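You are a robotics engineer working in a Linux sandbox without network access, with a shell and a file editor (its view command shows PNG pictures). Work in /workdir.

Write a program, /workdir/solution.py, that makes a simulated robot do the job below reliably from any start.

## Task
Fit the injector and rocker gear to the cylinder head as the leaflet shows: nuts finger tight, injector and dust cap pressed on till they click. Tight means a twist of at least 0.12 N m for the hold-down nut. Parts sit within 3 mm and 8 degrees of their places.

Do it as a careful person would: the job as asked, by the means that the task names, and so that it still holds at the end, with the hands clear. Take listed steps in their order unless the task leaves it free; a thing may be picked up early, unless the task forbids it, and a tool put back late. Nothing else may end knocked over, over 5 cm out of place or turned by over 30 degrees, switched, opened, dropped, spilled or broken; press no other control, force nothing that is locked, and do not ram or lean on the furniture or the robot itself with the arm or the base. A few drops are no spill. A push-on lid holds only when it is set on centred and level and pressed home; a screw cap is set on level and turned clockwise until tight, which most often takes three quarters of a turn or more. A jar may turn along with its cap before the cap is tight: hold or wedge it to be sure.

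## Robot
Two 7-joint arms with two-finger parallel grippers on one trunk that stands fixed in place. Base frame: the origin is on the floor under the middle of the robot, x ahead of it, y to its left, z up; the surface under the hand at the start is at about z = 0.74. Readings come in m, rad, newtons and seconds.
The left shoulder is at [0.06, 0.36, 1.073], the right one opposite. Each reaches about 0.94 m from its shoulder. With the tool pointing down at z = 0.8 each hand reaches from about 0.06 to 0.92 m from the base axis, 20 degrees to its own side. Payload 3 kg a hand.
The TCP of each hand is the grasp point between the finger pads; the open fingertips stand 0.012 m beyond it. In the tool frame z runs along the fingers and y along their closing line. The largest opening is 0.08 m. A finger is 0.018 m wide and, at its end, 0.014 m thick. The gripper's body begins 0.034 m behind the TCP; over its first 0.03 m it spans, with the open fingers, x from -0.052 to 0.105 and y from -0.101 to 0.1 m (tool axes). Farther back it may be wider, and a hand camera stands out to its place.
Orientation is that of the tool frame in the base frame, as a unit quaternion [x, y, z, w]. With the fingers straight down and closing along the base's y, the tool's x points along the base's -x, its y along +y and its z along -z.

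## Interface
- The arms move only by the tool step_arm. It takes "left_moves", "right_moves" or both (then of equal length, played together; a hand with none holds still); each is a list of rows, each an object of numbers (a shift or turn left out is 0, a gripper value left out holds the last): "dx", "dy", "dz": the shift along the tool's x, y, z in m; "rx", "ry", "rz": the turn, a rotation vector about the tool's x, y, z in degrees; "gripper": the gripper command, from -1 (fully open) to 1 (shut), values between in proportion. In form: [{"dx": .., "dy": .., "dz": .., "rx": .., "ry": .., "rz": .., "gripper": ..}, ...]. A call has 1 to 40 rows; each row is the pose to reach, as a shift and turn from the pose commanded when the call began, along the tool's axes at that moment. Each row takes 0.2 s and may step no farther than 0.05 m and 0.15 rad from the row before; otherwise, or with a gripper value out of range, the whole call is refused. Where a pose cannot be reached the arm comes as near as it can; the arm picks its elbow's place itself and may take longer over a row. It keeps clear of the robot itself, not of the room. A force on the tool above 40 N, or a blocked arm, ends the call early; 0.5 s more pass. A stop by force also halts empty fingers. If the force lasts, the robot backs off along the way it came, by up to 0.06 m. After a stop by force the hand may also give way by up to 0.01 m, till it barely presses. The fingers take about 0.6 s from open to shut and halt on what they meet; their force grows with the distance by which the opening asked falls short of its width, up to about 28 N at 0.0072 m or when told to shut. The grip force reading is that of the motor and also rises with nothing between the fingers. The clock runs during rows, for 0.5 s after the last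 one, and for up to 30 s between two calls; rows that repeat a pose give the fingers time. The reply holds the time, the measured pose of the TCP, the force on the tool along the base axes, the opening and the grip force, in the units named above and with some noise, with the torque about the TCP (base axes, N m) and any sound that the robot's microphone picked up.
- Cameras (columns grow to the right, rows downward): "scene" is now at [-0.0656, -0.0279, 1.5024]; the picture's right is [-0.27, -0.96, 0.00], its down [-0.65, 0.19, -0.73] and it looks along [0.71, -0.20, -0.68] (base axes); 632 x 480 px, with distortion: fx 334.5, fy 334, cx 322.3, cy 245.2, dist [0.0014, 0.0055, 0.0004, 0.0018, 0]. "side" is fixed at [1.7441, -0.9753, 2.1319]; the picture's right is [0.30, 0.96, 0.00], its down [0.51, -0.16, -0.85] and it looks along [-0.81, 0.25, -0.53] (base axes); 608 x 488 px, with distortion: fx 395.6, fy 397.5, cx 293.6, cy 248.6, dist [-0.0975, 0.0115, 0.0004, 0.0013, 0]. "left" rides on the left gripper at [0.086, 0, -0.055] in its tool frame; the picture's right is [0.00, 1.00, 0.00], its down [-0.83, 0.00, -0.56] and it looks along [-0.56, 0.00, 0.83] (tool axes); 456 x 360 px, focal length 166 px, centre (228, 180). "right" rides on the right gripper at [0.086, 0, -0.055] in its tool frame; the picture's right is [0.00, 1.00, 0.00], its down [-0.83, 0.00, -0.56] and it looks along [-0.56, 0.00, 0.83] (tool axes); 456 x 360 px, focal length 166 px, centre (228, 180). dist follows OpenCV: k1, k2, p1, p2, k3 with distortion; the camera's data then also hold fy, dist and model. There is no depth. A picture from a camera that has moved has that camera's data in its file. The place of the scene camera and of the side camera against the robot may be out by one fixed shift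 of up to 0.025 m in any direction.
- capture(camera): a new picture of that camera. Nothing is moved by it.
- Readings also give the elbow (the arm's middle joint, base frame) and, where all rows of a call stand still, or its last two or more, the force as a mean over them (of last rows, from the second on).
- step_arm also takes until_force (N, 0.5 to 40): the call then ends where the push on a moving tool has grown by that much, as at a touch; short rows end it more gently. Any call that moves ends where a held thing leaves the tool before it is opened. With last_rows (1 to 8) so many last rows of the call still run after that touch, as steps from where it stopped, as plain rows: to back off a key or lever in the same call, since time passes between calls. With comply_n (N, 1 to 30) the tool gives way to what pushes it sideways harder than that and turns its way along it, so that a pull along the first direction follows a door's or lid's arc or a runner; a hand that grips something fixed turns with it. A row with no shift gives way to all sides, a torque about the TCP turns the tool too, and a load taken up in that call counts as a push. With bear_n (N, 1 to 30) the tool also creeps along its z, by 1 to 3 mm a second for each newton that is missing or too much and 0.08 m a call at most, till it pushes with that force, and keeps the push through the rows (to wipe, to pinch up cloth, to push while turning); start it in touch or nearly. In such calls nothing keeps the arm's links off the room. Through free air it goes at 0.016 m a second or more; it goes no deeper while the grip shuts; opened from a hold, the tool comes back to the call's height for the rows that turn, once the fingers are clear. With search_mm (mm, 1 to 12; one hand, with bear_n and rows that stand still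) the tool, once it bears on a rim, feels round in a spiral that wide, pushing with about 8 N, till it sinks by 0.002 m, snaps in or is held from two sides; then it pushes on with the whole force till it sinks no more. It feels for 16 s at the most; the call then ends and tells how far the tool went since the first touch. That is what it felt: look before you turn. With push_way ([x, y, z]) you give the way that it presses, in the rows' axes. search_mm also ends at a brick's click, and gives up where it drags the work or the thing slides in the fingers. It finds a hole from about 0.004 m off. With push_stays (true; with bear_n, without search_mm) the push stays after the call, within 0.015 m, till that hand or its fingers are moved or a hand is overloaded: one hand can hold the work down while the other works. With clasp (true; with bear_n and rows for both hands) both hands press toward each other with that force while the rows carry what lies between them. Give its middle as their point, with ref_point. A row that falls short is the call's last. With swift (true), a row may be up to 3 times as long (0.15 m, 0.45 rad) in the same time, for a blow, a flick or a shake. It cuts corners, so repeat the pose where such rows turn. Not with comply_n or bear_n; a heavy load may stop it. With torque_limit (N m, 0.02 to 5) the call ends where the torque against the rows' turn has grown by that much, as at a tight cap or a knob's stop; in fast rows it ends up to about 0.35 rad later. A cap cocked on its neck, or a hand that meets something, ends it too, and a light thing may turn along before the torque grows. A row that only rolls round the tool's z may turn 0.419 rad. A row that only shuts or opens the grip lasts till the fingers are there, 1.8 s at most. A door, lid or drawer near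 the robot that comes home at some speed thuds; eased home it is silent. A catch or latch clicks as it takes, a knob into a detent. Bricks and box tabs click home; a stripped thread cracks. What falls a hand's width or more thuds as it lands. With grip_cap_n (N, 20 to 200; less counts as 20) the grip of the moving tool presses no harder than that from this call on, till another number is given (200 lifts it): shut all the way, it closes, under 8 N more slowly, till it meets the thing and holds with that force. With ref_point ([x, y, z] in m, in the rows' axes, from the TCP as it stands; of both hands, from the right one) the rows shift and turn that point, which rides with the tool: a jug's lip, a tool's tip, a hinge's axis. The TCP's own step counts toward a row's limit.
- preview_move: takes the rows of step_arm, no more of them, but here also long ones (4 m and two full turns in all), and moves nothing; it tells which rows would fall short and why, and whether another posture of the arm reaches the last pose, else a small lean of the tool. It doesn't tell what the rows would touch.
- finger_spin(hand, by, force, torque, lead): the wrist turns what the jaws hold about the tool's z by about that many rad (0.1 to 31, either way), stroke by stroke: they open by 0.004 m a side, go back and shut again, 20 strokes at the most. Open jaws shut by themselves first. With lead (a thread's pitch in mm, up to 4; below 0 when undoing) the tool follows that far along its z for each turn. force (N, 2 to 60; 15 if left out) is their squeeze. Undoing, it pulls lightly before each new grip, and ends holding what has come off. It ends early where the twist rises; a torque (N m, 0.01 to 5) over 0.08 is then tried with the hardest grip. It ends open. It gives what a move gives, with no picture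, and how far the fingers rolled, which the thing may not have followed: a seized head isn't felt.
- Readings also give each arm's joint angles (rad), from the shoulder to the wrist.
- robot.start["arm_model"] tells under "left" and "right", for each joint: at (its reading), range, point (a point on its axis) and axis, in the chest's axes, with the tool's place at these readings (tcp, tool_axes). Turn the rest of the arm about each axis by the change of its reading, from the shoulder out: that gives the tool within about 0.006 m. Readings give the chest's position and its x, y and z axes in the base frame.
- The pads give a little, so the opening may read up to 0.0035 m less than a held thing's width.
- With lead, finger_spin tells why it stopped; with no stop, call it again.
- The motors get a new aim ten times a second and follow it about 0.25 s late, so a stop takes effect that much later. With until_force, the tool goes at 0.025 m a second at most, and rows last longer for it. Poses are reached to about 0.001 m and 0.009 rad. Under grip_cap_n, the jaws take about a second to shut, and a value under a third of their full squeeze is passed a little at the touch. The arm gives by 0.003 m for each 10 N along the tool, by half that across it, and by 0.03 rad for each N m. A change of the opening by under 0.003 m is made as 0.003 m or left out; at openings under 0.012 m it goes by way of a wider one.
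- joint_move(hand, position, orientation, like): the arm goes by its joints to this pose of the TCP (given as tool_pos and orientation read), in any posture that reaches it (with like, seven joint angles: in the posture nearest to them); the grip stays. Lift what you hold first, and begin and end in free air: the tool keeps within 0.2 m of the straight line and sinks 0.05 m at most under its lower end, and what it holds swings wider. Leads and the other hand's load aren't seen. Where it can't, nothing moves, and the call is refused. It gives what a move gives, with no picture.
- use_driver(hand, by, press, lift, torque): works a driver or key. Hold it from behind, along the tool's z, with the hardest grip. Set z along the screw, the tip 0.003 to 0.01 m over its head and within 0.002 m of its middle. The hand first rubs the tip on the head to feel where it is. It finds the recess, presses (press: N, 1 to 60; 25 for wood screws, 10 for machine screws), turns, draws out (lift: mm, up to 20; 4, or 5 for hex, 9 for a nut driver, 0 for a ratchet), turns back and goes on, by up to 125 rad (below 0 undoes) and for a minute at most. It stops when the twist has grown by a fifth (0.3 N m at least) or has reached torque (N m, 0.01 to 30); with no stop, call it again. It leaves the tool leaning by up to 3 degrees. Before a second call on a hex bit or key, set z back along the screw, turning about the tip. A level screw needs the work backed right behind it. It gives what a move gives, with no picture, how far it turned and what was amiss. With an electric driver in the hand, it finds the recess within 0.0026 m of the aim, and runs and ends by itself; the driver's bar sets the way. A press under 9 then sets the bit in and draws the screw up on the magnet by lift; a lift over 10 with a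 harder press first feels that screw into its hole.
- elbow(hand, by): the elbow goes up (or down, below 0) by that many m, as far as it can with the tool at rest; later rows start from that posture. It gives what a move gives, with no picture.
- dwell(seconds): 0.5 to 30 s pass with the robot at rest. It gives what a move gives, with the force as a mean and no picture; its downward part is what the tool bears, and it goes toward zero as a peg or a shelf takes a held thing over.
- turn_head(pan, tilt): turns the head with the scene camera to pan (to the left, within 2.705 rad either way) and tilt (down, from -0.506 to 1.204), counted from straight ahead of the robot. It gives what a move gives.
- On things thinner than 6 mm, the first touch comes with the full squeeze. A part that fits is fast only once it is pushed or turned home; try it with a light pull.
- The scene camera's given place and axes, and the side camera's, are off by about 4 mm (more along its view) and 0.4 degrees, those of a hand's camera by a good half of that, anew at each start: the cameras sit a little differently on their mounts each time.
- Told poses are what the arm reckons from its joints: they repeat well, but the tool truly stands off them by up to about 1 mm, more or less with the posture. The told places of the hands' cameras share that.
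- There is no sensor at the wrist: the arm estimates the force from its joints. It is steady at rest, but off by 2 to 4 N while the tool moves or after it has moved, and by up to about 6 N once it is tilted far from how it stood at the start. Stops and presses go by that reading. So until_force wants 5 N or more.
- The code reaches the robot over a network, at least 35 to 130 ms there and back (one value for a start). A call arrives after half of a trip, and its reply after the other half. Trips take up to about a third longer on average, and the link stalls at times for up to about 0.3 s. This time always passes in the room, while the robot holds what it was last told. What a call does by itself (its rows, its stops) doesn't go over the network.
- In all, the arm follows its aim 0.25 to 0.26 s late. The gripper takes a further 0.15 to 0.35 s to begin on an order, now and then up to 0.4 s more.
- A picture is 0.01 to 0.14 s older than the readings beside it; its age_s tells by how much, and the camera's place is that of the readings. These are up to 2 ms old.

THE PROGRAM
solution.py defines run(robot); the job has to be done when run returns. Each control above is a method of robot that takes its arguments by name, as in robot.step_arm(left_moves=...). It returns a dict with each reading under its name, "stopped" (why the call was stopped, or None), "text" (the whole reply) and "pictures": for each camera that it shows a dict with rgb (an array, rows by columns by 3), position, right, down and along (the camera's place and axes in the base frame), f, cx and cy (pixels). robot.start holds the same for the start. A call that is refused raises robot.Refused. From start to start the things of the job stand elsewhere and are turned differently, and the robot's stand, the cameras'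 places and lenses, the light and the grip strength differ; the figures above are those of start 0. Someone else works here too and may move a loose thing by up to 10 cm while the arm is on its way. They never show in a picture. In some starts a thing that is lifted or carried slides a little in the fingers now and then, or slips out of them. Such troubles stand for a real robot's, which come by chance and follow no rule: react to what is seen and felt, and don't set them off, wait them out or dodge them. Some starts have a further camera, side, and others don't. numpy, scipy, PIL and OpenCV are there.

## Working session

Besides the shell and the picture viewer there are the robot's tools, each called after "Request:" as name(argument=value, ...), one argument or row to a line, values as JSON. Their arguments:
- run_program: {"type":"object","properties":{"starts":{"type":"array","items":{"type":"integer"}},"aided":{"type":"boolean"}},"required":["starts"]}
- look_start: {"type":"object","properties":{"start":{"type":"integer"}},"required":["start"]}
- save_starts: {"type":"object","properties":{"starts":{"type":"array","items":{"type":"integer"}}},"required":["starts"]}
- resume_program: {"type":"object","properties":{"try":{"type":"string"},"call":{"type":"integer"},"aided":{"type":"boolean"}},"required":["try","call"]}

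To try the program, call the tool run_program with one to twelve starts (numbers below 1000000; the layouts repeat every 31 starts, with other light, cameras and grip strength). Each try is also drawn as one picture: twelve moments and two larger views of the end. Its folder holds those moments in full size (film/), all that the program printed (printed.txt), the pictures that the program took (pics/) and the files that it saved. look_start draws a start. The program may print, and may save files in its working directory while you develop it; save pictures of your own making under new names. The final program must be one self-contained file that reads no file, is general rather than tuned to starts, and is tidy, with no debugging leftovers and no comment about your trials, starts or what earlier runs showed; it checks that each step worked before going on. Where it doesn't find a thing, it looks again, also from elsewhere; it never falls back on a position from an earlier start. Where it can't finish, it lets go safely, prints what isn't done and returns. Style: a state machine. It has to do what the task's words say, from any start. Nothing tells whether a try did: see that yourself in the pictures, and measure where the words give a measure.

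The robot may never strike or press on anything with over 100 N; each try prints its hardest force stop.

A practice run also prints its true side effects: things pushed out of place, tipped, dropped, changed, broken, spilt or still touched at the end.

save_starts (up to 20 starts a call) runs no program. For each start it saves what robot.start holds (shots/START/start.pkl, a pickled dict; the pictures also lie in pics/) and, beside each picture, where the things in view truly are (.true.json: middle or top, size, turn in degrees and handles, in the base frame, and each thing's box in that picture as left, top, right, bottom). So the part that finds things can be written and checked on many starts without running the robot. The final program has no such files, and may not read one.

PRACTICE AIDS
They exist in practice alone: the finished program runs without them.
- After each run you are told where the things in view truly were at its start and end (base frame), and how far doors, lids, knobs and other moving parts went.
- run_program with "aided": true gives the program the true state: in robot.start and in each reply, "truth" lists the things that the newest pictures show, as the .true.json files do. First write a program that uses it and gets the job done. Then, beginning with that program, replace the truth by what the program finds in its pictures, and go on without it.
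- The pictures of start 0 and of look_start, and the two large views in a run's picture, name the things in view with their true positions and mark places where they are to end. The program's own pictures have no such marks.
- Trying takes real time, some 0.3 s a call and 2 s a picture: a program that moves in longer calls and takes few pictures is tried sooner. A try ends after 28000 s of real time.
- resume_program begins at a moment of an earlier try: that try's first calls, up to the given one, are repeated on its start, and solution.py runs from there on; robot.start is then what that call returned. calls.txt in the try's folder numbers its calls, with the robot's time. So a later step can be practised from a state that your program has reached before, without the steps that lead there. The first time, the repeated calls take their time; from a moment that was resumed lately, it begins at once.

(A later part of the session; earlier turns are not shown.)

```bash
cd /workdir && ls && wc -l src/*.py && cat build.sh && cat src/00_head.py src/10_geometry.py src/20_parts.py
```

```text
build.sh
dev
pics
runs
shots
solution.py
src
start0
view
   10 src/00_head.py
  236 src/10_geometry.py
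  134 src/20_parts.py
  202 src/30_vision.py
  109 src/35_atlas.py
  142 src/37_locate.py
  157 src/40_arm.py
  273 src/50_plan.py
   74 src/55_bench.py
  307 src/60_job.py
 1644 total
#!/bin/bash
# usage: build.sh [dev files...]  -> solution.py
cd /workdir; cat src/*.py "$@" > solution.py; python3 -c "import ast;ast.parse(open('solution.py').read())" && wc -l solution.py
"""Fits the injector and the rocker gear to the cylinder head, in the order of the leaflet."""
import copy
import functools
import itertools

import cv2
import numpy as np
from scipy.optimize import linprog
from scipy.spatial.transform import Rotation


# ---------------------------------------------------------------- rigid motions

MM = 0.001
DEG = np.pi / 180
UP = np.array([0.0, 0.0, 1.0])


def pose(position=(0, 0, 0), turn=(0, 0, 0)):
    """A 4 x 4 pose from a position and a rotation vector or matrix."""
    result = np.eye(4)
    result[:3, :3] = turn if np.ndim(turn) == 2 else cv2.Rodrigues(np.array(turn, float))[0]
    result[:3, 3] = position
    return result


def shift(x=0.0, y=0.0, z=0.0):
    return pose((x, y, z))


def spin(x=0.0, y=0.0, z=0.0):
    return pose(turn=(x, y, z))


def inverse(frame):
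    return pose(-frame[:3, :3].T @ frame[:3, 3], frame[:3, :3].T)


def carry(frame, points):
    return np.asarray(points) @ frame[:3, :3].T + frame[:3, 3]


def turn_of(frame):
    return Rotation.from_matrix(frame[:3, :3]).as_rotvec()


def yaw_of(frame):
    return np.arctan2(frame[1, 0] - frame[0, 1], frame[0, 0] + frame[1, 1])


def lean_of(frame):
    return np.arccos(np.clip(frame[2, 2], -1, 1))


def nudged(frame, step):
    """The frame shifted by step[:3] and turned about its own origin by step[3:], in outer axes."""
    return pose(frame[:3, 3] + step[:3], spin(*step[3:6])[:3, :3] @ frame[:3, :3])


def swing(start, end):
    """The shortest rotation vector that takes one unit vector to another."""
    axis = np.cross(start, end)
    size = np.linalg.norm(axis)
    if size < 1e-9:
        return np.zeros(3) if np.dot(start, end) > 0 else np.array([np.pi, 0, 0])
    return axis / size * np.arctan2(size, np.dot(start, end))


def wrap(angle, period=2 * np.pi):
    return (angle + period / 2) % period - period / 2


def unit(vectors):
    return vectors / np.maximum(np.linalg.norm(vectors, axis=-1, keepdims=True), 1e-12)


def gap(first, second):
    """The distance between the origins of two poses."""
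    return np.linalg.norm(first[:3, 3] - second[:3, 3])


# ---------------------------------------------------------------- shapes

ALONG_Y = spin(x=np.pi / 2)
ALONG_X = pose(turn=np.array([[0.0, 0, 1], [1, 0, 0], [0, 1, 0]]))


def circle(radius, x=0.0, y=0.0, corners=32):
    angles = np.arange(corners) * 2 * np.pi / corners
    return np.c_[x + radius * np.cos(angles), y + radius * np.sin(angles)]


def oblong(x0, x1, y0, y1, radius=0.0):
    if not radius:
        return np.array([(x0, y0), (x1, y0), (x1, y1), (x0, y1)], float)
    centres = [(x1 - radius, y1 - radius), (x0 + radius, y1 - radius),
               (x0 + radius, y0 + radius), (x1 - radius, y0 + radius)]
    angles = np.linspace(0, np.pi / 2, 6)
    return np.array([(x + radius * np.cos(a + k * np.pi / 2), y + radius * np.sin(a + k * np.pi / 2))
                     for k, (x, y) in enumerate(centres) for a in angles])


class Solid:
    """A convex prism, given in millimetres by its anticlockwise outline and two heights."""

    def __init__(self, outline, z0, z1, place=np.eye(4)):
        outline = np.asarray(outline, float)
        count = len(outline)
        sides = unit(np.roll(outline, -1, 0) - outline)
        self.low = carry(place, np.c_[outline, np.full(count, z0)]) * MM
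        self.high = carry(place, np.c_[outline, np.full(count, z1)]) * MM
        self.axis = place[:3, 2]
        self.sides = np.c_[sides[:, 1], -sides[:, 0], np.zeros(count)] @ place[:3, :3].T
        self.normals = np.vstack([self.sides, self.axis, -self.axis])
        self.offsets = (self.normals * np.vstack([self.low, self.high[:1], self.low[:1]])).sum(1)
        self.corners = np.vstack([self.low, self.high])
        self.centre = self.corners.mean(0)
        self.radius = np.linalg.norm(self.corners - self.centre, axis=1).max()

    def distance(self, points):
        """A lower bound of the distance to the solid; below zero inside it."""
        return (points @ self.normals.T - self.offsets).max(1)

    def hides(self, eye, points, skin):
        """Which points lie behind the solid, grown by skin, as seen from the eye."""
        rays = points - eye
        hidden = np.zeros(len(points), bool)
        off_axis = np.linalg.norm(np.cross(unit(rays), self.centre - eye), axis=1)
        near = np.flatnonzero(off_axis < self.radius + 2 * abs(skin))
        if len(near):
            rate = rays[near] @ self.normals.T
            rate[np.abs(rate) < 1e-12] = 1e-12
            crossing = (self.offsets + skin - self.normals @ eye) / rate
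            enter = np.where(rate < 0, crossing, 0).max(1)
            leave = np.where(rate > 0, crossing, 1).min(1)
            hidden[near] = np.maximum(enter, 0) < np.minimum(leave, 1)
        return hidden

    def top(self, places):
        """The height of the upper surface over each of the places (x, y)."""
        upward = self.normals[:, 2] > 0.02
        normals = self.normals[upward]
        heights = (self.offsets[upward] - places @ normals[:, :2].T) / normals[:, 2]
        return np.clip(heights.min(-1), self.corners[:, 2].min(), self.corners[:, 2].max())

    def moved(self, frame):
        twin = copy.copy(self)
        twin.corners, twin.normals = carry(frame, self.corners), self.normals @ frame[:3, :3].T
        twin.offsets = self.offsets + twin.normals @ frame[:3, 3]
        return twin

    def skin(self, spacing):
        """Points all over the surface."""
        def steps(length):
            return np.linspace(0, 1, int(np.linalg.norm(length, axis=-1).max() / spacing) + 2)[:, None]
        ring = np.vstack([a + steps(b - a)[:-1] * (b - a) for a, b in zip(self.low, np.roll(self.low, -1, 0))])
        rise, spokes = self.high[0] - self.low[0], ring - self.low.mean(0)
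        walls = (ring + steps(rise)[:, None] * rise).reshape(-1, 3)
        floor = (ring - steps(spokes)[1:, None] * spokes).reshape(-1, 3)
        points = np.vstack([walls, floor, floor + rise])
        return points[np.unique(np.round(points / spacing * 1.5), axis=0, return_index=True)[1]]

    def edges(self):
        """Each edge as its two ends and the normals of the two faces that meet there."""
        count = len(self.low)
        for k in range(count):
            after = (k + 1) % count
            yield self.low[k], self.low[after], self.sides[k], -self.axis
            yield self.high[k], self.high[after], self.sides[k], self.axis
            yield self.low[k], self.high[k], self.sides[k - 1], self.sides[k]


def box(x0, x1, y0, y1, z0, z1, radius=0.0):
    return Solid(oblong(x0, x1, y0, y1, radius), z0, z1)


def rod(diameter, z0, z1, x=0.0, y=0.0, place=np.eye(4), corners=32):
    return Solid(circle(diameter / 2, x, y, corners), z0, z1, place)


def rim(diameter, z, x=0.0, y=0.0, facing=1.0):
    """The edges of a round hole in a level face."""
    ring = np.c_[circle(diameter / 2, x, y, 24), np.full(24, z)] * MM
    return [(ring[k - 1], ring[k], facing * UP, facing * UP) for k in range(24)]


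class Shape:
    """A rigid body: its solids, and points strewn along the edges that a camera can see."""

    def __init__(self, solids, rims=(), hulls=(), spacing=1.5 * MM):
        self.solids = list(solids) + list(hulls)
        self.holes = [np.array([edge[0] for edge in edges]) for edges in rims]
        edges = [edge for solid in solids for edge in solid.edges()] + [e for r in rims for e in r]
        start, end, first, second = (np.array(column) for column in zip(*edges))
        lengths = np.linalg.norm(end - start, axis=1)
        counts = self.share_out(lengths, spacing)
        which = np.repeat(np.arange(len(edges)), counts)
        along = np.concatenate([(np.arange(n) + 0.5) / n for n in counts])
        points = start[which] + (end - start)[which] * along[:, None]
        first, second = first[which], second[which]
        keep = self.exposed(points, first, second)
        self.points, self.first, self.second = points[keep], first[keep], second[keep]
        self.tangents = unit(end - start)[which][keep]
        self.lengths = (lengths / counts)[which][keep]
        bend = (self.first * self.second).sum(1)
        self.sharp = (bend < 0.9) | (bend > 1 - 1e-9)
        self.corners = np.vstack([solid.corners for solid in solids])
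        self.middle = (self.corners.min(0) + self.corners.max(0)) / 2

    @staticmethod
    def share_out(lengths, spacing):
        return np.maximum(np.round(lengths / spacing), 1).astype(int)

    def exposed(self, points, first, second):
        """Drops points that are buried in a solid or lie where two faces run on flush."""
        def inside(direction):
            return self.distance(points + 0.2 * MM * direction) < -0.02 * MM
        crease = np.abs((first * second).sum(1)) < 0.9
        one, other, both = inside(first - second), inside(second - first), inside(first + second)
        return ~np.where(crease, (one & other) | ((one | other) & ~both), both)

    def skin(self, spacing):
        """Points all over the surface, but for the mouths of the holes."""
        points = np.vstack([solid.skin(spacing) for solid in self.solids])
        for ring in self.holes:
            points = points[np.linalg.norm(points - ring.mean(0), axis=1) > np.ptp(ring[:, 0]) / 2 + 0.5 * MM]
        return points

    def distance(self, points):
        return np.min([solid.distance(points) for solid in self.solids], axis=0)

    def hides(self, eye, points, skin):
        hidden = np.zeros(len(points), bool)
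        for solid in self.solids:
            hidden[~hidden] = solid.hides(eye, points[~hidden], skin)
        return hidden

    def seen_from(self, eye):
        """The indices of the edge points that show, and which of them are on an outline."""
        to_eye = unit(eye - self.points)
        one, other = (to_eye * self.first).sum(1), (to_eye * self.second).sum(1)
        outline = one * other < 0
        shown = np.flatnonzero(outline | (self.sharp & (one > 0.05) & (other > 0.05)))
        shown = shown[~self.hides(eye, self.points[shown], -0.25 * MM)]
        return shown, outline[shown]



# ---------------------------------------------------------------- the work

TABLE = 0.74
BOARD = 8 * MM
DOWN = spin(y=np.pi)
VALVES = ((14, 34), (-38, 34), (38, -34), (-14, -34))


def head_shape():
    """The cylinder head; its origin is on the table under the injector bore."""
    solids = [box(-90, 110, -76, 76, 94, 104.2, 17.8), box(-92, 112, -108, 108, 0, 8.5),
              rod(32, 102, 124), box(60, 93, -54, 54, 102, 121),
              rod(24.3, 102, 142.3, -66), rod(9.5, 142.3, 169, -66)]
    hulls = [box(-89, 109, -75, 75, 8, 94, 18)]
    for y in (34, -34):
        solids.append(rod(8.9, 121, 200, 76, y))
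    for x, y in VALVES:
        solids += [rod(28.5, 144.7, 147.7, x, y), rod(7.2, 147.7, 157.5, x, y)]
        hulls.append(rod(28, 102, 144.7, x, y, corners=12))
    rims = [rim(18.6, 124), rim(14.5, 104.2, -70, 56), rim(14.5, 104.2, -70, -56)]
    return Shape(solids, rims, hulls, 2.5 * MM)


def rocker_shape(length):
    arm = [(-length - 7, 17.1), (-10, 10.7), (-10, 22), (-length - 1, 23.4), (-length - 7, 21.7)]
    tail = [(10, 10.7), (42, 14.8), (42, 20.6), (10, 22)]
    return Shape([box(-11.6, 11.6, -14, 14, 0, 23, 2), rod(17, -16.2, 16.2, 0, 12.4, ALONG_Y),
                  Solid(arm, -7.5, 7.5, ALONG_Y), Solid(tail, -7.5, 7.5, ALONG_Y),
                  rod(8, 6, 30, 35), rod(12.6, 20.6, 26.4, 35), rod(12, 7.5, 11.5, -length)],
                 [rim(10.6, 23), rim(10.6, 0, facing=-1)], [rod(7, 11.5, 18, -length, corners=8)])


def board_shape(half_x, half_y, *solids):
    return Shape([box(-half_x, half_x, -half_y, half_y, 0, 8), *solids], spacing=4 * MM)


class Pinch:
    """A way to hold a part: the point between the pads, the jaws' heading and the part's width.

    A pinch that is not firm serves only to move the part to a better place."""

    def __init__(self, x, z, width, heading=0.0, cost=0.0, firm=True):
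        self.frame = shift(x * MM, 0, z * MM) @ spin(z=heading * DEG)
        self.width, self.cost, self.firm = width * MM, cost, firm


def rocker_pinches(*along_arm):
    return [Pinch(0, 10, 32.4)] + [Pinch(x, 15, 15, cost=0.5 + abs(x) / 25) for x in (25, *along_arm)]


class Kind:
    """A sort of part. It looks the same after a turn by period; a period of 0 means round."""

    def __init__(self, name, shape, period, pinches, rolls=(0, 90, -90, 180)):
        self.name, self.shape, self.period, self.pinches = name, shape, period, pinches
        self.rolls = np.array(rolls) * DEG
        self.turns = np.array([spin(z=turn) for turn in np.arange(0, 2 * np.pi - 1e-6, period or 15 * DEG)])
        self.skin = shape.skin(4 * MM)
        self.centre = np.average([solid.centre for solid in shape.solids], 0,
                                 [np.ptp(solid.corners, axis=0).prod() for solid in shape.solids])
        self.size = np.ptp(shape.corners, axis=0)
        self.is_small = self.size.max() < 0.03
        self.reaches = (3, 2) if self.is_small else (6, 4, 3, 2)


class Part:
    """A loose part and where it was last seen."""

    def __init__(self, kind, frame):
        self.kind, self.frame = kind, frame

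    @property
    def middle(self):
        return carry(self.frame, self.kind.shape.middle)


HEAD = head_shape()
TUBE = Shape([rod(27, 8, 96)])
INJECTOR_BOARD = board_shape(95, 100)
ROCKER_BOARD = board_shape(100, 115, box(-49, -35, 64, 80, 8, 15.5), box(-25, -11, 0, 16, 8, 15.5),
                           rod(8, 8, 18, 45, 72), rod(8, 8, 18, 45, 8))
BOARDS = (INJECTOR_BOARD, ROCKER_BOARD)
LEAFLET = Shape([Solid([(0, 0), (193, 0), (152, 265), (149, 265)], -210, 210, ALONG_Y)], spacing=6 * MM)
INJECTOR = Kind("injector", Shape([rod(7, 0, 15), rod(18, 15, 84.9), rod(26, 84.9, 102.3),
                                   rod(19.3, 102.3, 146), rod(11.8, 146, 158)]),
                0, [Pinch(0, 125, 19.2)])
CLAMP = Kind("clamp", Shape([rod(34.8, 0, 11.3), rod(25.8, 0, 11.3, -66), box(-56, -12, -8.5, 8.5, 0.5, 10.5)],
                            [rim(d, z, x, facing=side) for d, x in ((21, 0), (11, -66))
                             for z, side in ((11.3, 1), (0, -1))]),
             2 * np.pi, [Pinch(-35, 7, 17)] + [Pinch(x, 7, width, heading, 2) for x, width in ((0, 34.8), (-66, 25.8))
                                               for heading in (0, 45, 90, 135)], rolls=(0,))
NUT = Kind("nut", Shape([rod(19.4, 0, 2.7), rod(17.3, 2.7, 12.6, corners=6)],
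                        [rim(10.2, 12.6), rim(10.2, 0, facing=-1)], spacing=MM),
           np.pi / 3, [Pinch(0, 7.5, 15), Pinch(0, 4, 19.4, cost=2, firm=False)])
BRIDGE = Kind("bridge", Shape([box(-34, 34, -7.5, 7.5, 0, 11.2, 5.5), rod(14, 11.2, 14.2)],
                              [rim(8.5, 0, x, facing=-1) for x in (26, -26)]),
              np.pi, [Pinch(x, 7, 15, cost=abs(x) / 25) for x in (0, 10, -10, 20, -20)] + [Pinch(0, 7, 68, 90, 3)])
PEDESTAL = Kind("pedestal", Shape([box(-51.3, 51.3, -16.1, 16.1, 0, 38.5), box(-50.2, 50.2, 14.3, 16.5, 38.5, 42.9),
                                   box(-50.2, 50.2, -16.5, -14.3, 38.5, 42.9)],
                                  [rim(10.9, z, x, facing=side) for x in (33.8, -33.8)
                                   for z, side in ((38.5, 1), (0, -1))]),
                np.pi, [Pinch(x, 35, 33, cost=abs(x) / 25) for x in (0, 18, -18, 38, -38)])
LONG_ROCKER = Kind("long rocker", rocker_shape(88), 2 * np.pi, rocker_pinches(-25, -50, -75))
SHORT_ROCKER = Kind("short rocker", rocker_shape(64), 2 * np.pi, rocker_pinches(-25, -50))
CAP = Kind("dust cap", Shape([rod(17.5, 0, 14.5)], [rim(12, 0, facing=-1)], spacing=MM),
           0, [Pinch(0, 7.5, 17.5)])


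class Step:
    """One picture of the leaflet: a part, its seat on the head and how it is made fast.

    The part meets its counterpart at entry above the seat, and the hand lowers it freely to rest above it."""

    def __init__(self, name, kind, seat, entry, rest=0.0, finish=None, heading=0.0):
        self.name, self.kind, self.finish = name, kind, finish
        self.seat = shift(*np.array(seat) * MM) @ spin(z=heading)
        self.entry, self.rest = entry * MM, rest * MM


STEPS = (
    Step("injector", INJECTOR, (0, 0, 40), 84, 2, "press"),
    Step("clamp", CLAMP, (0, 0, 142), 56, 4),
    Step("clamp nut", NUT, (-66, 0, 154), 15, 8.5, "tighten"),
    Step("left bridge", BRIDGE, (-12, 34, 153), 5),
    Step("right bridge", BRIDGE, (12, -34, 153), 5),
    Step("pedestal", PEDESTAL, (76, 0, 121.5), 79, 6, heading=np.pi / 2),
    Step("long rocker", LONG_ROCKER, (76, 34, 160.5), 40),
    Step("short rocker", SHORT_ROCKER, (76, -34, 160.5), 40),
    Step("left rocker nut", NUT, (76, 34, 184), 16, 8.5, "tighten"),
    Step("right rocker nut", NUT, (76, -34, 184), 16, 8.5, "tighten"),
    Step("dust cap", CAP, (0, 0, 186), 12, 2, "press"),
)
```

```bash
cd /workdir && cat src/30_vision.py src/35_atlas.py
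```

```text
# ---------------------------------------------------------------- pictures and edge fitting

CAMERA_PITCH = 34.18 * DEG
CAMERA_MOUNT = pose((0.0857, 0, -0.0547), np.array([
    [0, -np.cos(CAMERA_PITCH), -np.sin(CAMERA_PITCH)],
    [1, 0, 0],
    [0, -np.sin(CAMERA_PITCH), np.cos(CAMERA_PITCH)]]))
LAST_FREE_ROW = 306


def finger_solids(opening):
    """The two fingers in the tool frame."""
    solids = []
    for side in (1, -1):
        inner = opening / MM / 2
        for outline in ([(0, -6.5), (15, -6.5), (13, 12), (0, 12)],
                        [(6, -6), (15, -42), (28, -42), (28, -26), (15, 0)]):
            outline = np.array(outline, float) + (inner, 0)
            solids.append(Solid((outline * (side, 1))[::side], -9.5, 9.5, ALONG_X))
    return solids


class View:
    """One picture of a hand camera, with the pose that the tool had."""

    def __init__(self, picture, opening, mount):
        axes = Rotation.from_matrix(np.array([picture[k] for k in ("right", "down", "along")]).T)
        self.tool = pose(picture["position"], axes.as_matrix()) @ inverse(CAMERA_MOUNT)
        self.mount = mount
        self.rgb = np.asarray(picture["rgb"], np.float32)
        self.smooth = cv2.GaussianBlur(self.rgb, (0, 0), 0.6)
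        self.focal = picture["f"]
        self.centre = np.array([picture["cx"], picture["cy"]]) - 0.5
        self.fingers = finger_solids(opening)

    @property
    def camera(self):
        return self.tool @ self.mount

    def pixels(self, points):
        """Where points, given in the camera's frame, fall in the picture."""
        return points[..., :2] / np.maximum(points[..., 2:], 1e-3) * self.focal + self.centre

    def project(self, points):
        return self.pixels(carry(inverse(self.camera), points))

    def rays(self, pixels):
        flat = (np.atleast_2d(pixels) - self.centre) / self.focal
        return unit(np.c_[flat, np.ones(len(flat))] @ self.camera[:3, :3].T)

    def on_level(self, pixels, height):
        rays, eye = self.rays(pixels), self.camera[:3, 3]
        return eye + rays * ((height - eye[2]) / np.minimum(rays[:, 2], -1e-3))[:, None]

    def sample(self, pixels, image=None):
        pixels = np.asarray(pixels, np.float32)
        flat = pixels.reshape(len(pixels), -1, 2)
        image = self.smooth if image is None else image
        values = cv2.remap(image, flat, None, cv2.INTER_LINEAR, borderMode=cv2.BORDER_REPLICATE)
        return values.reshape(pixels.shape[:-1] + image.shape[2:])

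    def free_pixels(self, bodies=()):
        """Marks the pixels that show neither the hand nor one of the bodies."""
        free = np.zeros(self.rgb.shape[:2], np.uint8)
        free[1:LAST_FREE_ROW, 1:-1] = 1
        corners = [carry(self.tool, finger.corners) for finger in self.fingers]
        corners += [carry(frame, solid.corners) for shape, frame in bodies for solid in shape.solids]
        for points in corners:
            local = carry(inverse(self.camera), points)
            if local[:, 2].max() > 0.02:
                outline = np.clip(self.pixels(local), -20000, 20000).round().astype(np.int32)
                cv2.fillConvexPoly(free, cv2.convexHull(outline), 0)
        return cv2.erode(free, np.ones((5, 5)))

    def shows(self, points, others=(), skin=1.0 * MM):
        """Which points are in the picture, behind neither the fingers nor the other bodies."""
        local = carry(inverse(self.camera), points)
        pixels = self.pixels(local)
        free = ((local[:, 2] > 0.02) & (pixels > 4).all(1)
                & (pixels < (self.rgb.shape[1] - 5, LAST_FREE_ROW)).all(1))
        in_tool = carry(inverse(self.tool), points)
        for finger in self.fingers:
            free[free] = ~finger.hides(self.mount[:3, 3], in_tool[free], skin)
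        for shape, frame in others:
            back = inverse(frame)
            free[free] = ~shape.hides(carry(back, self.camera[:3, 3]), carry(back, points[free]), skin / 2)
        return free


class Edges:
    """The model's visible edge points in one view, each matched to a step in the picture."""

    def __init__(self, view, shape, frame, reach, others=()):
        shown, outline = shape.seen_from(carry(inverse(frame), view.camera[:3, 3]))
        free = view.shows(carry(frame, shape.points[shown]), others)
        self.view, self.index, self.outline = view, shown[free], outline[free]
        self.points = shape.points[self.index]
        self.count = len(self.index)
        if not self.count:
            return
        to_camera = inverse(view.camera) @ frame
        self.at = view.pixels(carry(to_camera, self.points))
        run = view.pixels(carry(to_camera, self.points + 1e-4 * shape.tangents[self.index])) - self.at
        self.size = np.minimum(np.linalg.norm(run, axis=1) * shape.lengths[self.index] / 1e-4, 3.0)
        self.normal = unit(run)[:, ::-1] * (1, -1)
        self.search(unit(run), reach)

    def search(self, tangent, reach):
        offsets = np.arange(-reach - 1.5, reach + 1.6, 0.5)
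        line = self.at[:, None] + offsets[:, None] * self.normal[:, None]
        profile = sum(self.view.sample(line + k * tangent[:, None]) for k in (-0.8, 0, 0.8)) / 3
        level = (profile[:, 2:] + profile[:, :-2]).mean(2) / 2
        steps = np.linalg.norm(profile[:, 2:] - profile[:, :-2], axis=2) / np.sqrt((level + 30) / 130)
        middle, offsets = steps[:, 1:-1], offsets[2:-2]
        peaks = (middle >= steps[:, :-2]) & (middle > steps[:, 2:])
        merit = np.where(peaks, middle / (middle + 25), 0) * np.exp(-0.5 * (offsets / (0.7 * reach)) ** 2)
        best, rows = merit.argmax(1), np.arange(self.count)
        before, peak, after = (steps[rows, best + k] for k in range(3))
        self.offset = offsets[best] + 0.25 * (after - before) / np.maximum(2 * peak - before - after, 1e-6)
        self.strength = np.where(peaks[rows, best], peak ** 2 / (peak ** 2 + 12.0 ** 2), 0)
        self.offset = np.where(self.strength > 0, self.offset, 0)
        self.found = self.at + self.offset[:, None] * self.normal

    def misses(self, to_camera):
        return ((self.view.pixels(carry(to_camera, self.points)) - self.found) * self.normal).sum(1)

    def slopes(self, to_camera, pivot):
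        """How the misses grow as the body moves in a frame that is given in the camera's."""
        points = carry(to_camera, self.points)
        depthwise = -(self.normal * points[:, :2]).sum(1) / points[:, 2]
        push = np.c_[self.normal, depthwise] * (self.view.focal / points[:, 2:]) @ pivot[:3, :3]
        return np.c_[push, np.cross(carry(inverse(pivot), points), push)]

    def weights(self, misses, scale):
        return self.size * self.strength / (1 + (misses / scale) ** 2) ** 2


class Fit:
    """Moves a shape until its edges lie on those in the pictures.

    The spread tells how far it may shift and turn in the pivot's axes. With mount_spread, the
    mount of the camera that took the views is fitted as well."""

    def __init__(self, shape, frame, views, spread, reaches, others=(), pivot=None, mount_spread=None):
        self.shape, self.views, self.others = shape, views, tuple(others)
        self.pivot = pose(carry(frame, shape.middle)) if pivot is None else pivot
        self.start, self.motion = inverse(self.pivot) @ frame, np.eye(4)
        self.spread = np.r_[spread, () if mount_spread is None else mount_spread]
        for reach in reaches:
            self.matches = self.match(reach)
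            for _ in range(3):
                self.improve(max(0.7, reach / 2.5))

    @property
    def frame(self):
        return self.pivot @ self.motion @ self.start

    def match(self, reach):
        matches = [Edges(view, self.shape, self.frame, reach, self.others) for view in self.views]
        return [edges for edges in matches if edges.count]

    def improve(self, scale):
        with_mount = len(self.spread) > 6
        state = np.r_[self.motion[:3, 3], turn_of(self.motion)]
        if with_mount:
            mount = self.views[0].mount
            state = np.r_[state, mount[:3, 3] - CAMERA_MOUNT[:3, 3], turn_of(mount @ inverse(CAMERA_MOUNT))]
        firmness, pull = np.diag(self.spread ** -2.0), state / self.spread ** 2
        for edges in self.matches:
            back = inverse(edges.view.camera)
            to_camera = back @ self.frame
            misses = edges.misses(to_camera)
            slopes = edges.slopes(to_camera, back @ self.pivot @ pose(self.motion[:3, 3]))
            if with_mount:
                slopes = np.c_[slopes, -edges.slopes(to_camera, pose(turn=mount[:3, :3].T))]
            weights = 0.5 * edges.weights(misses, scale)
            firmness += slopes.T @ (slopes * weights[:, None])
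            pull += slopes.T @ (weights * misses)
        step = -np.linalg.solve(firmness, pull)
        self.motion = nudged(self.motion, step[:6])
        if with_mount:
            mount[:] = nudged(mount, step[6:])

    def tallies(self):
        """For each view, the length of the edges that should show and of those that do."""
        tallies = []
        for edges in self.match(1.5):
            size = edges.size * np.where(edges.outline, 1.0, 0.7)
            tallies.append((size.sum(), (size * edges.strength * np.exp(-(edges.offset / 0.9) ** 2)).sum()))
        return np.array(tallies).reshape(-1, 2)

    @property
    def support(self):
        expected, found = self.tallies.sum(0)
        return found / (expected + 10)

    @property
    def merit(self):
        """The length of the edges that show, less a share of all those that should."""
        return self.tallies.sum(0) @ (-0.3, 1)


# ---------------------------------------------------------------- finding things on the table

class Atlas:
    """Pictures laid onto level planes over the table, in which the outlines of things are sought.

    The things' middles lie within half of the centre, and they reach no farther than radius."""

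    def __init__(self, views, bodies, centre, half, radius, cell=2.5 * MM):
        self.views, self.cell, self.layer, self.margin = views, cell, 1.6 * cell, int(radius / cell) + 1
        axes = [np.arange(c - h - radius, c + h + radius, cell, dtype=np.float32) for c, h in zip(centre, half)]
        self.places = np.stack(np.meshgrid(*axes, indexing="ij"), -1)
        self.middles = self.places[self.margin:-self.margin, self.margin:-self.margin]
        self.free = [view.free_pixels(bodies) for view in views]
        self.layers = {}

    def laid(self, height):
        """Each picture's colours on a level plane, and how much each cell of it is worth."""
        points = np.dstack([self.places, np.full(self.places.shape[:2], height, np.float32)])
        for view, free in zip(self.views, self.free):
            local = cv2.transform(points, inverse(view.camera)[:3])
            pixels = view.pixels(local).astype(np.float32)
            drop = view.camera[2, 3] - height
            sharpness = (drop / np.maximum(local[..., 2], 0.02) / np.linalg.norm(local, axis=2)) ** 2
            worth = cv2.remap(free, pixels, None, cv2.INTER_NEAREST) * (local[..., 2] > 0.03) * sharpness
            if worth.any():
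                yield cv2.remap(view.rgb, pixels, None, cv2.INTER_LINEAR), worth.astype(np.float32)

    def edges(self, layer):
        """The direction of the edges on a layer, as cosine and sine of twice their angle."""
        if layer not in self.layers:
            total, weight = np.zeros((2, *self.places.shape[:2]), np.float32), 0.5
            for colours, worth in self.laid(TABLE + layer * self.layer):
                tones = np.sqrt(colours + 10)
                along_x, along_y = (cv2.Sobel(tones, -1, *order) for order in ((0, 1), (1, 0)))
                xx, yy, xy = (cv2.transform(product, np.ones((1, 3)))
                              for product in (along_x ** 2, along_y ** 2, along_x * along_y))
                total += np.array([xx - yy, 2 * xy]) * (worth / (xx + yy + 25))
                weight = weight + worth
            self.layers[layer] = total / weight
        return self.layers[layer]

    def yellowness(self, height):
        """How much less blue than green a level plane shows, compared with most of it."""
        total, weight = np.zeros(self.places.shape[:2], np.float32), 0.3
        for colours, worth in self.laid(height):
            tint = np.log((colours[..., 1] + 12) / (colours[..., 2] + 12))
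            total += (tint - np.percentile(tint[worth > 0.1 * worth.max()], 60)) * worth
            weight = weight + worth
        return total / weight

    def summed(self, field, points, weights):
        """The weighted sum of the field over the points, as they are moved to each cell."""
        rows, columns = self.middles.shape[:2]
        total = np.zeros((rows, columns), np.float32)
        for (row, column), weight in zip(np.round(points[:, :2] / self.cell).astype(int) + self.margin, weights):
            cv2.scaleAdd(field[row:row + rows, column:column + columns], weight, total, total)
        return total

    def votes(self, shape, frame):
        """How well the shape's upper edges match the pictures if it is moved to each cell."""
        up = frame[2, :3]
        upper = shape.sharp & (np.maximum(shape.first @ up, shape.second @ up) > 0.45)
        points = carry(frame, shape.points[upper])
        across = shape.tangents[upper] @ frame[:2, :3].T
        angles, lengths = np.arctan2(across[:, 0], -across[:, 1]), shape.lengths[upper]
        layers = np.round((points[:, 2] - TABLE) / self.layer).astype(int)
        return sum(self.summed(field, points[layers == layer], (lengths * wave(2 * angles))[layers == layer])
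                   for layer in np.unique(layers)
                   for field, wave in zip(self.edges(layer), (np.cos, np.sin))) / lengths.sum()

    def best(self, frames, merit_of, count):
        """The merits and poses of the best places to which one of the frames can be moved."""
        merit = np.full(self.middles.shape[:2], -1, np.float32)
        which = np.zeros(merit.shape, int)
        for index, frame in enumerate(frames):
            votes = merit_of(frame)
            which[votes > merit] = index
            merit = np.maximum(merit, votes)
        size = 2 * int(12 * MM / self.cell) + 1
        tops = np.argwhere((merit >= cv2.dilate(merit, np.ones((size, size)))) & (merit > 0))
        tops = sorted(map(tuple, tops), key=lambda cell: -merit[cell])[:count]
        return [(merit[cell], shift(*self.middles[cell]) @ frames[which[cell]]) for cell in tops]

    def outlines(self, shape, headings, count=1, roll=0.0, floors=(TABLE,)):
        """The likeliest poses of a shape that lies, rolled by so much, on one of the floors."""
        rolled = spin(x=roll) @ shift(*-shape.middle)
        lift = -carry(rolled, shape.corners)[:, 2].min()
        frames = [shift(z=floor + lift) @ spin(z=heading) @ rolled for floor in floors for heading in headings]
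        return [frame for _, frame in self.best(frames, functools.partial(self.votes, shape), count)]

    def yellow_spots(self, count):
        """The middles of small yellow things."""
        def merit_of(frame):
            blurred = cv2.GaussianBlur(np.maximum(self.yellowness(frame[2, 3]), 0), (0, 0), 5 * MM / self.cell)
            return blurred[self.margin:-self.margin, self.margin:-self.margin]
        frames = [shift(z=TABLE + height * MM) for height in (7, 11, 15)]
        return [frame[:3, 3] for merit, frame in self.best(frames, merit_of, count) if merit > 0.08]

    def paper_edges(self, width, headings, count):
        """The poses of straight edges behind which the wood gives way to paper of that width."""
        paleness = -self.yellowness(TABLE)
        along = np.arange(-width / 2 - 0.04, width / 2 + 0.04, self.cell)
        strips = np.array([(x, y, 0) for x in np.array([-9, -5, 5, 9]) * MM for y in along])
        weights = np.sign(strips[:, 0]) * np.where(np.abs(strips[:, 1]) < width / 2, 1, -1) / len(along)
        frames = [shift(z=TABLE) @ spin(z=heading) for heading in headings]
        edges = self.best(frames, lambda frame: self.summed(paleness, carry(frame, strips), weights), count)
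        return [frame for _, frame in edges]
```

```bash
cd /workdir && cat src/37_locate.py src/40_arm.py
```

```text
LOOSE = (4 * MM, 4 * MM, 3 * MM, 0.15, 0.15, 0.2)
LEANING = (4 * MM, 4 * MM, 1 * MM, 0.02, 0.02, 0.2)
LEVEL = (4 * MM, 4 * MM, 0.4 * MM, 0.002, 0.002, 0.2)
FLOORS = (TABLE, TABLE + BOARD)
LOOKALIKES = ((INJECTOR,), (PEDESTAL,), (CLAMP,), (LONG_ROCKER, SHORT_ROCKER), (BRIDGE,), (NUT, CAP))


def lookalikes(kind):
    return next(kinds for kinds in LOOKALIKES if kind in kinds)


def nearby(bodies, point, radius):
    return [(shape, frame) for shape, frame in bodies if shape.distance(carry(inverse(frame), [point]))[0] < radius]


def yellow_outline(view, point):
    """The convex outline of the yellow patch that lies nearest to the point in a picture."""
    pixel = view.project(point)
    radius = int(28 * MM * view.focal / np.linalg.norm(view.camera[:3, 3] - point))
    corner = np.round(pixel).astype(int) - radius
    if not view.shows(point[None])[0]:
        return None
    patch = cv2.getRectSubPix(view.smooth, (2 * radius + 1,) * 2, (corner + radius).astype(float))
    tint = np.log((patch[..., 1] + 12) / (patch[..., 2] + 12))
    ground = np.percentile(np.r_[tint[0], tint[-1], tint[:, 0], tint[:, -1]], 75)
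    contrast = np.percentile(tint, 97) - ground
    yellow = (tint > ground + max(0.35 * contrast, 0.12)).astype(np.uint8)
    outlines = [cv2.convexHull(contour)[:, 0] + corner
                for contour in cv2.findContours(yellow, cv2.RETR_EXTERNAL, cv2.CHAIN_APPROX_NONE)[0]]
    outlines = [outline.astype(np.float32) for outline in outlines]
    return min((outline for outline in outlines if cv2.contourArea(outline) > (0.35 * radius) ** 2),
               key=lambda outline: np.linalg.norm(centroid(outline) - pixel), default=None)


def centroid(outline):
    moments = cv2.moments(outline)
    return np.array([moments["m10"], moments["m01"]]) / moments["m00"]


def crossing(lines, height, firmly):
    """The point nearest to the lines of sight, held to about that height."""
    firmness = np.diag([1e-6, 1e-6, firmly]) + sum(np.eye(3) - np.outer(ray, ray) for _, ray in lines)
    return np.linalg.solve(firmness, firmly * height * UP + sum(eye - ray * (ray @ eye) for eye, ray in lines))


def settled(kind, frame, relief):
    """The pose in which a part comes to rest if it is let down from the given one."""
    centre = carry(frame, kind.centre)
    points = carry(frame, kind.skin) - centre
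    rest = linprog((1, 0, 0), -np.c_[np.ones(len(points)), points[:, :2]], points[:, 2] - relief.heights(points + centre),
                   bounds=((None, None), (-0.25, 0.25), (-0.25, 0.25))).x
    return pose((*centre[:2], rest[0]), (rest[2], -rest[1], 0)) @ shift(*-centre) @ frame


class Scene:
    """Close views of a place, with what is known to stand about it."""

    def __init__(self, views, point, bodies):
        self.views, self.point, self.bodies = views, point, nearby(bodies, point, 0.15)
        self.ground = Relief([body for body in self.bodies if body[0] in (HEAD, *BOARDS)])

    def fit(self, kind, frame, spread, reaches):
        return Fit(kind.shape, frame, self.views, spread, reaches, self.bodies)

    def credit(self, kind, fit):
        """The merit of a fit, less for one that floats over the ground or sinks into it."""
        skin = carry(fit.frame, kind.skin)
        floors = np.array([self.ground.heights(skin + (x, y, 0)) for x, y in circle(2 * MM, corners=4)])
        fault = max((skin[:, 2] - floors.max(0)).min(), (floors.min(0) - skin[:, 2]).max())
        return fit.merit / (1 + (max(fault - 1 * MM, 0) / (3 * MM)) ** 2)

    def at_rest(self, kind, free):
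        """The credit and the fit of the part as it would settle, unless the free fit is clearly better."""
        options = [(0.8 * self.credit(kind, free), free)]
        for aside in (0,) if kind.is_small else (0, -2 * MM, 2 * MM):
            frame = settled(kind, free.frame @ shift(y=aside), self.ground)
            rest = self.fit(kind, frame, LEVEL if lean_of(frame) < 0.01 else LEANING, (2.5, 2, 1.5))
            options.append((self.credit(kind, rest), rest))
        return max(options, key=lambda option: option[0])

    def follow(self, part):
        """The fit of a part that is thought to lie as it did."""
        kind, reaches = part.kind, (part.kind.reaches[0] + 2, *part.kind.reaches, 1.5)
        if kind is INJECTOR and lean_of(part.frame) < 0.5:
            return self.fit(kind, part.frame, (3 * MM, 3 * MM, 1.5 * MM, 0.02, 0.02, 1e-4), reaches)
        spread = LEVEL if lean_of(part.frame) < 0.01 else LEANING
        return self.at_rest(kind, self.fit(kind, part.frame, spread, reaches))[1]

    def recognise(self, kinds):
        """Which of the kinds lies here, and the fit that tells how."""
        guesses = [guess for kind in kinds for guess in self.small_guesses(kind)] if kinds[0].is_small \
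            else self.large_guesses(kinds)
        rough = [(odds, kind, self.fit(kind, frame, spread, kind.reaches)) for kind, frame, spread, odds in guesses]
        rough.sort(key=lambda option: -option[0] * self.credit(*option[1:]))
        best = (0, None, None)
        for odds, kind, fit in rough[:5]:
            credit, fit = self.at_rest(kind, fit)
            if credit * odds > best[0]:
                best = (credit * odds, kind, fit)
        return best[1:]

    def small_guesses(self, kind):
        """The ways in which a nut or a cap may stand, lie or lean on an edge."""
        outlines = [(view, yellow_outline(view, self.point)) for view in self.views]
        lines = [(view.camera[:3, 3], view.rays(centroid(outline))[0])
                 for view, outline in outlines if outline is not None]
        if not lines:
            return
        middle, headings = crossing(lines, self.point[2], 0.02), range(0, 360, 30)
        leans = [(0, 0, 1.0), (180, 0, 0.75)] + [(103 if kind is NUT else 90, heading, 0.9) for heading in headings]
        if np.ptp(self.ground.heights(middle + np.c_[circle(10 * MM), np.zeros(32)])) > 3 * MM:
            leans += [(33, heading, 1.0) for heading in headings]
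        for (lean, heading, odds), turn in itertools.product(leans, (0, 20, 40) if kind is NUT else (0,)):
            attitude = spin(z=heading * DEG) @ spin(x=lean * DEG) @ spin(z=turn * DEG) @ shift(*-kind.shape.middle)
            height = middle[2] - self.ground.headroom(middle + carry(attitude, kind.skin) * (0.7, 0.7, 1), 0)
            spread = (*LEANING[:3], *LOOSE[3:]) if lean % 180 else LEVEL
            yield kind, pose(crossing(lines, height, 100)) @ attitude, spread, odds

    def large_guesses(self, kinds):
        """The ways in which one of the larger parts may lie, by the outlines that show."""
        screens = [body for body in self.bodies if body[0] not in BOARDS]
        atlas = Atlas(self.views, screens, self.point[:2], (0.03, 0.03), 0.075, 1.5 * MM)
        for roll in kinds[0].rolls:
            headings = np.arange(0, 2 * np.pi if roll else kinds[0].period, 6 * DEG)
            frames = [frame for kind in kinds for frame in atlas.outlines(kind.shape, headings, 2, roll, FLOORS)]
            for kind, frame in itertools.product(kinds, frames):
                for start in (frame, settled(kind, frame, self.ground)):
                    yield kind, start, LOOSE, 0.5 if roll else 1.0


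def calibrated_head(head, views):
    """Fits the mount of the camera that took the views, together with the head's pose."""
    mount, results = views[0].mount, []
    for offset in np.vstack([np.zeros(3), 4 * MM * np.eye(3), -4 * MM * np.eye(3)]):
        mount[:] = shift(*offset) @ CAMERA_MOUNT
        fit = Fit(HEAD, head, views, (5 * MM, 5 * MM, 0.5 * MM, 0.001, 0.001, 0.03),
                  (10, 8, 6, 4, 3, 2, 1.5, 1.5), mount_spread=(3 * MM,) * 3 + (0.005,) * 3)
        results.append((fit.support, fit.frame, mount.copy()))
    support, head, mount[:] = max(results, key=lambda result: result[0])
    return head, support


# ---------------------------------------------------------------- the arms

WIDEST = 0.08
FINGERTIP = 12 * MM
BODY_SKIN = np.vstack([solid.skin(6 * MM) for solid in (
    box(-20, 20, -102, 102, -50, -34), box(-31, 31, -102, 102, -110, -50), box(-52, -28, -16, 16, -85, -43),
    box(72, 107, -13, 13, -85, -46), box(25, 80, -13, 13, -100, -62))])
WRIST_SKIN = rod(100, -270, -110, corners=16).skin(15 * MM)
FOREARM_SKIN = rod(120, -60, 300, corners=16).skin(15 * MM)


class Setback(Exception):
    """Something did not go as planned; the job recovers from it and tries again."""


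@functools.lru_cache(maxsize=None)
def finger_skin(millimetres):
    return np.vstack([solid.skin(2.5 * MM) for solid in finger_solids(millimetres * MM)])


class Link:
    """The robot, with its latest readings."""

    def __init__(self, robot):
        self.robot, self.readings, self.snaps = robot, dict(robot.start), 0

    def call(self, control, **arguments):
        try:
            reply = getattr(self.robot, control)(**arguments)
        except self.robot.Refused as refusal:
            raise Setback(f"{control} was refused: {refusal}") from refusal
        self.readings.update(reply)
        self.snaps += any(sound in str(reply.get("heard")) for sound in ("snap", "click"))
        return reply


class Arm:
    """One arm with its gripper and hand camera."""

    def __init__(self, link, name):
        self.link, self.name, self.side = link, name, 1 if name == "left" else -1
        self.shoulder = np.array(link.readings["chest position"]) + (0.06, 0.36 * self.side, 0)
        self.rest = pose((0.36, 0.52 * self.side, TABLE + 0.4)) @ DOWN
        self.mount = CAMERA_MOUNT.copy()
        self.camera_offsets = []
        self.head = None

    def reading(self, name):
        return self.link.readings[f"{self.name}_{name}"]

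    @property
    def tool(self):
        return pose(self.reading("tool_pos"), Rotation.from_quat(self.reading("orientation")).as_matrix())

    @property
    def opening(self):
        return self.reading("width")

    def look(self):
        self.link.call("dwell", seconds=0.5)
        picture = self.link.call("capture", camera=self.name)["pictures"][self.name]
        view = View(picture, self.opening, self.mount)
        self.camera_offsets.append(view.tool[:3, 3] - self.tool[:3, 3])
        view.tool[:3, 3] -= np.median(self.camera_offsets, axis=0)
        return view

    # What the arm can reach

    def attitude(self, tool):
        """The tool's lean as a rotation vector, its heading, and that heading from the wrist's middle."""
        lean = swing(-UP, tool[:3, 2])
        outward = tool[:3, 3] - 0.2 * tool[:3, 2] - self.shoulder
        middle = np.arctan2(outward[1], outward[0]) - self.side * np.pi / 4
        roll = wrap(yaw_of(spin(*-lean) @ tool @ DOWN) - middle)
        return lean, middle + roll, roll

    def wrist(self, tool):
        flange = tool[:3, 3] - 0.207 * tool[:3, 2]
        inward = self.shoulder - flange
        return flange + 0.088 * unit(inward - tool[:3, 2] * (inward @ tool[:3, 2]))

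    def strain(self, tool):
        """Nought for an easy pose, growing toward the arm's limits and infinite beyond them."""
        lean, _, roll = self.attitude(tool)
        stretch = np.linalg.norm(self.wrist(tool) - self.shoulder)
        lean, across = np.linalg.norm(lean), -self.side * tool[1, 3]
        if not 0.27 < stretch < 0.713 or abs(roll) > 2.6 or lean > 52 * DEG or across > 0.36:
            return np.inf
        return (max(stretch - 0.66, 0) / 0.05) ** 2 + (roll / 2.4) ** 4 + (lean / 0.6) ** 2 + 2 * max(across, 0)

    def forearm(self, tool):
        """Points on the wrist and on the forearm, whose elbow stands above its line to the shoulder."""
        wrist = self.wrist(tool)
        link = pose(wrist, swing(UP, unit(self.shoulder - wrist)))
        return np.vstack([carry(tool, WRIST_SKIN), carry(link, FOREARM_SKIN)])

    # Moving

    def between(self, start, goal, step=0.045, turn=0.13):
        """Poses from start to goal that keep the wrist's roll within its range."""
        (lean0, heading0, _), (lean1, heading1, _) = self.attitude(start), self.attitude(goal)
        angle = np.linalg.norm(lean1 - lean0) + abs(heading1 - heading0)
        count = int(max(gap(start, goal) / step, angle / turn)) + 1
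        return [pose(start[:3, 3] + t * (goal[:3, 3] - start[:3, 3]), lean0 + t * (lean1 - lean0))
                @ spin(z=heading0 + t * (heading1 - heading0)) @ DOWN
                for t in np.arange(1, count + 1) / count]

    def rows(self, poses, opening=None):
        back, rows = inverse(self.tool), []
        for target in poses:
            change = back @ target
            values = np.r_[change[:3, 3], turn_of(change) / DEG].tolist()
            rows.append(dict(zip(("dx", "dy", "dz", "rx", "ry", "rz"), values)))
            if opening is not None:
                rows[-1]["gripper"] = float(1 - 2 * np.clip(opening / WIDEST, 0, 1))
        return rows

    def play(self, rows, **options):
        return self.link.call("step_arm", **{f"{self.name}_moves": rows}, **options)

    def move(self, *goals, opening=None, step=0.045):
        """Moves through free air."""
        legs = zip((self.tool,) + goals, goals)
        poses = [target for start, goal in legs for target in self.between(start, goal, step)]
        for first in range(0, len(poses), 20):
            chunk = poses[first:first + 20]
            stopped = self.play(self.rows(chunk, opening))["stopped"]
            if not stopped and not self.is_at(chunk[-1], 3 * MM):
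                stopped = self.play(self.rows(self.between(self.tool, chunk[-1], step)[:20]))["stopped"]
            if stopped or not self.is_at(chunk[-1], 8 * MM if chunk[-1] is poses[-1] else 25 * MM):
                raise Setback(f"the {self.name} arm did not get there ({stopped or 'it fell short'})")

    def is_at(self, goal, within):
        return gap(self.tool, goal) < within and np.linalg.norm(turn_of(inverse(goal) @ self.tool)) < 10 * within

    def settle(self, goal):
        """Moves to the goal and works off what the arm lags."""
        for _ in range(3):
            if not self.is_at(goal, 0.3 * MM):
                self.move(goal, step=0.02)

    def feel(self, goal, force=9):
        """Moves slowly toward the goal, until it is there or is stopped twice; tells whether it is there."""
        for _ in range(2):
            if not self.play(self.rows(self.between(self.tool, goal, 5 * MM)[:40]), until_force=force)["stopped"] \
                    or self.is_at(goal, 1.5 * MM):
                break
        return self.is_at(goal, 2.5 * MM)

    def bear(self, force, rows, **options):
        """Presses straight down with that force."""
        return self.play([{}] * rows, bear_n=force, push_way=(-self.tool[2, :3]).tolist(), **options)

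    def grip(self, opening):
        self.play(self.rows([self.tool], opening))
```

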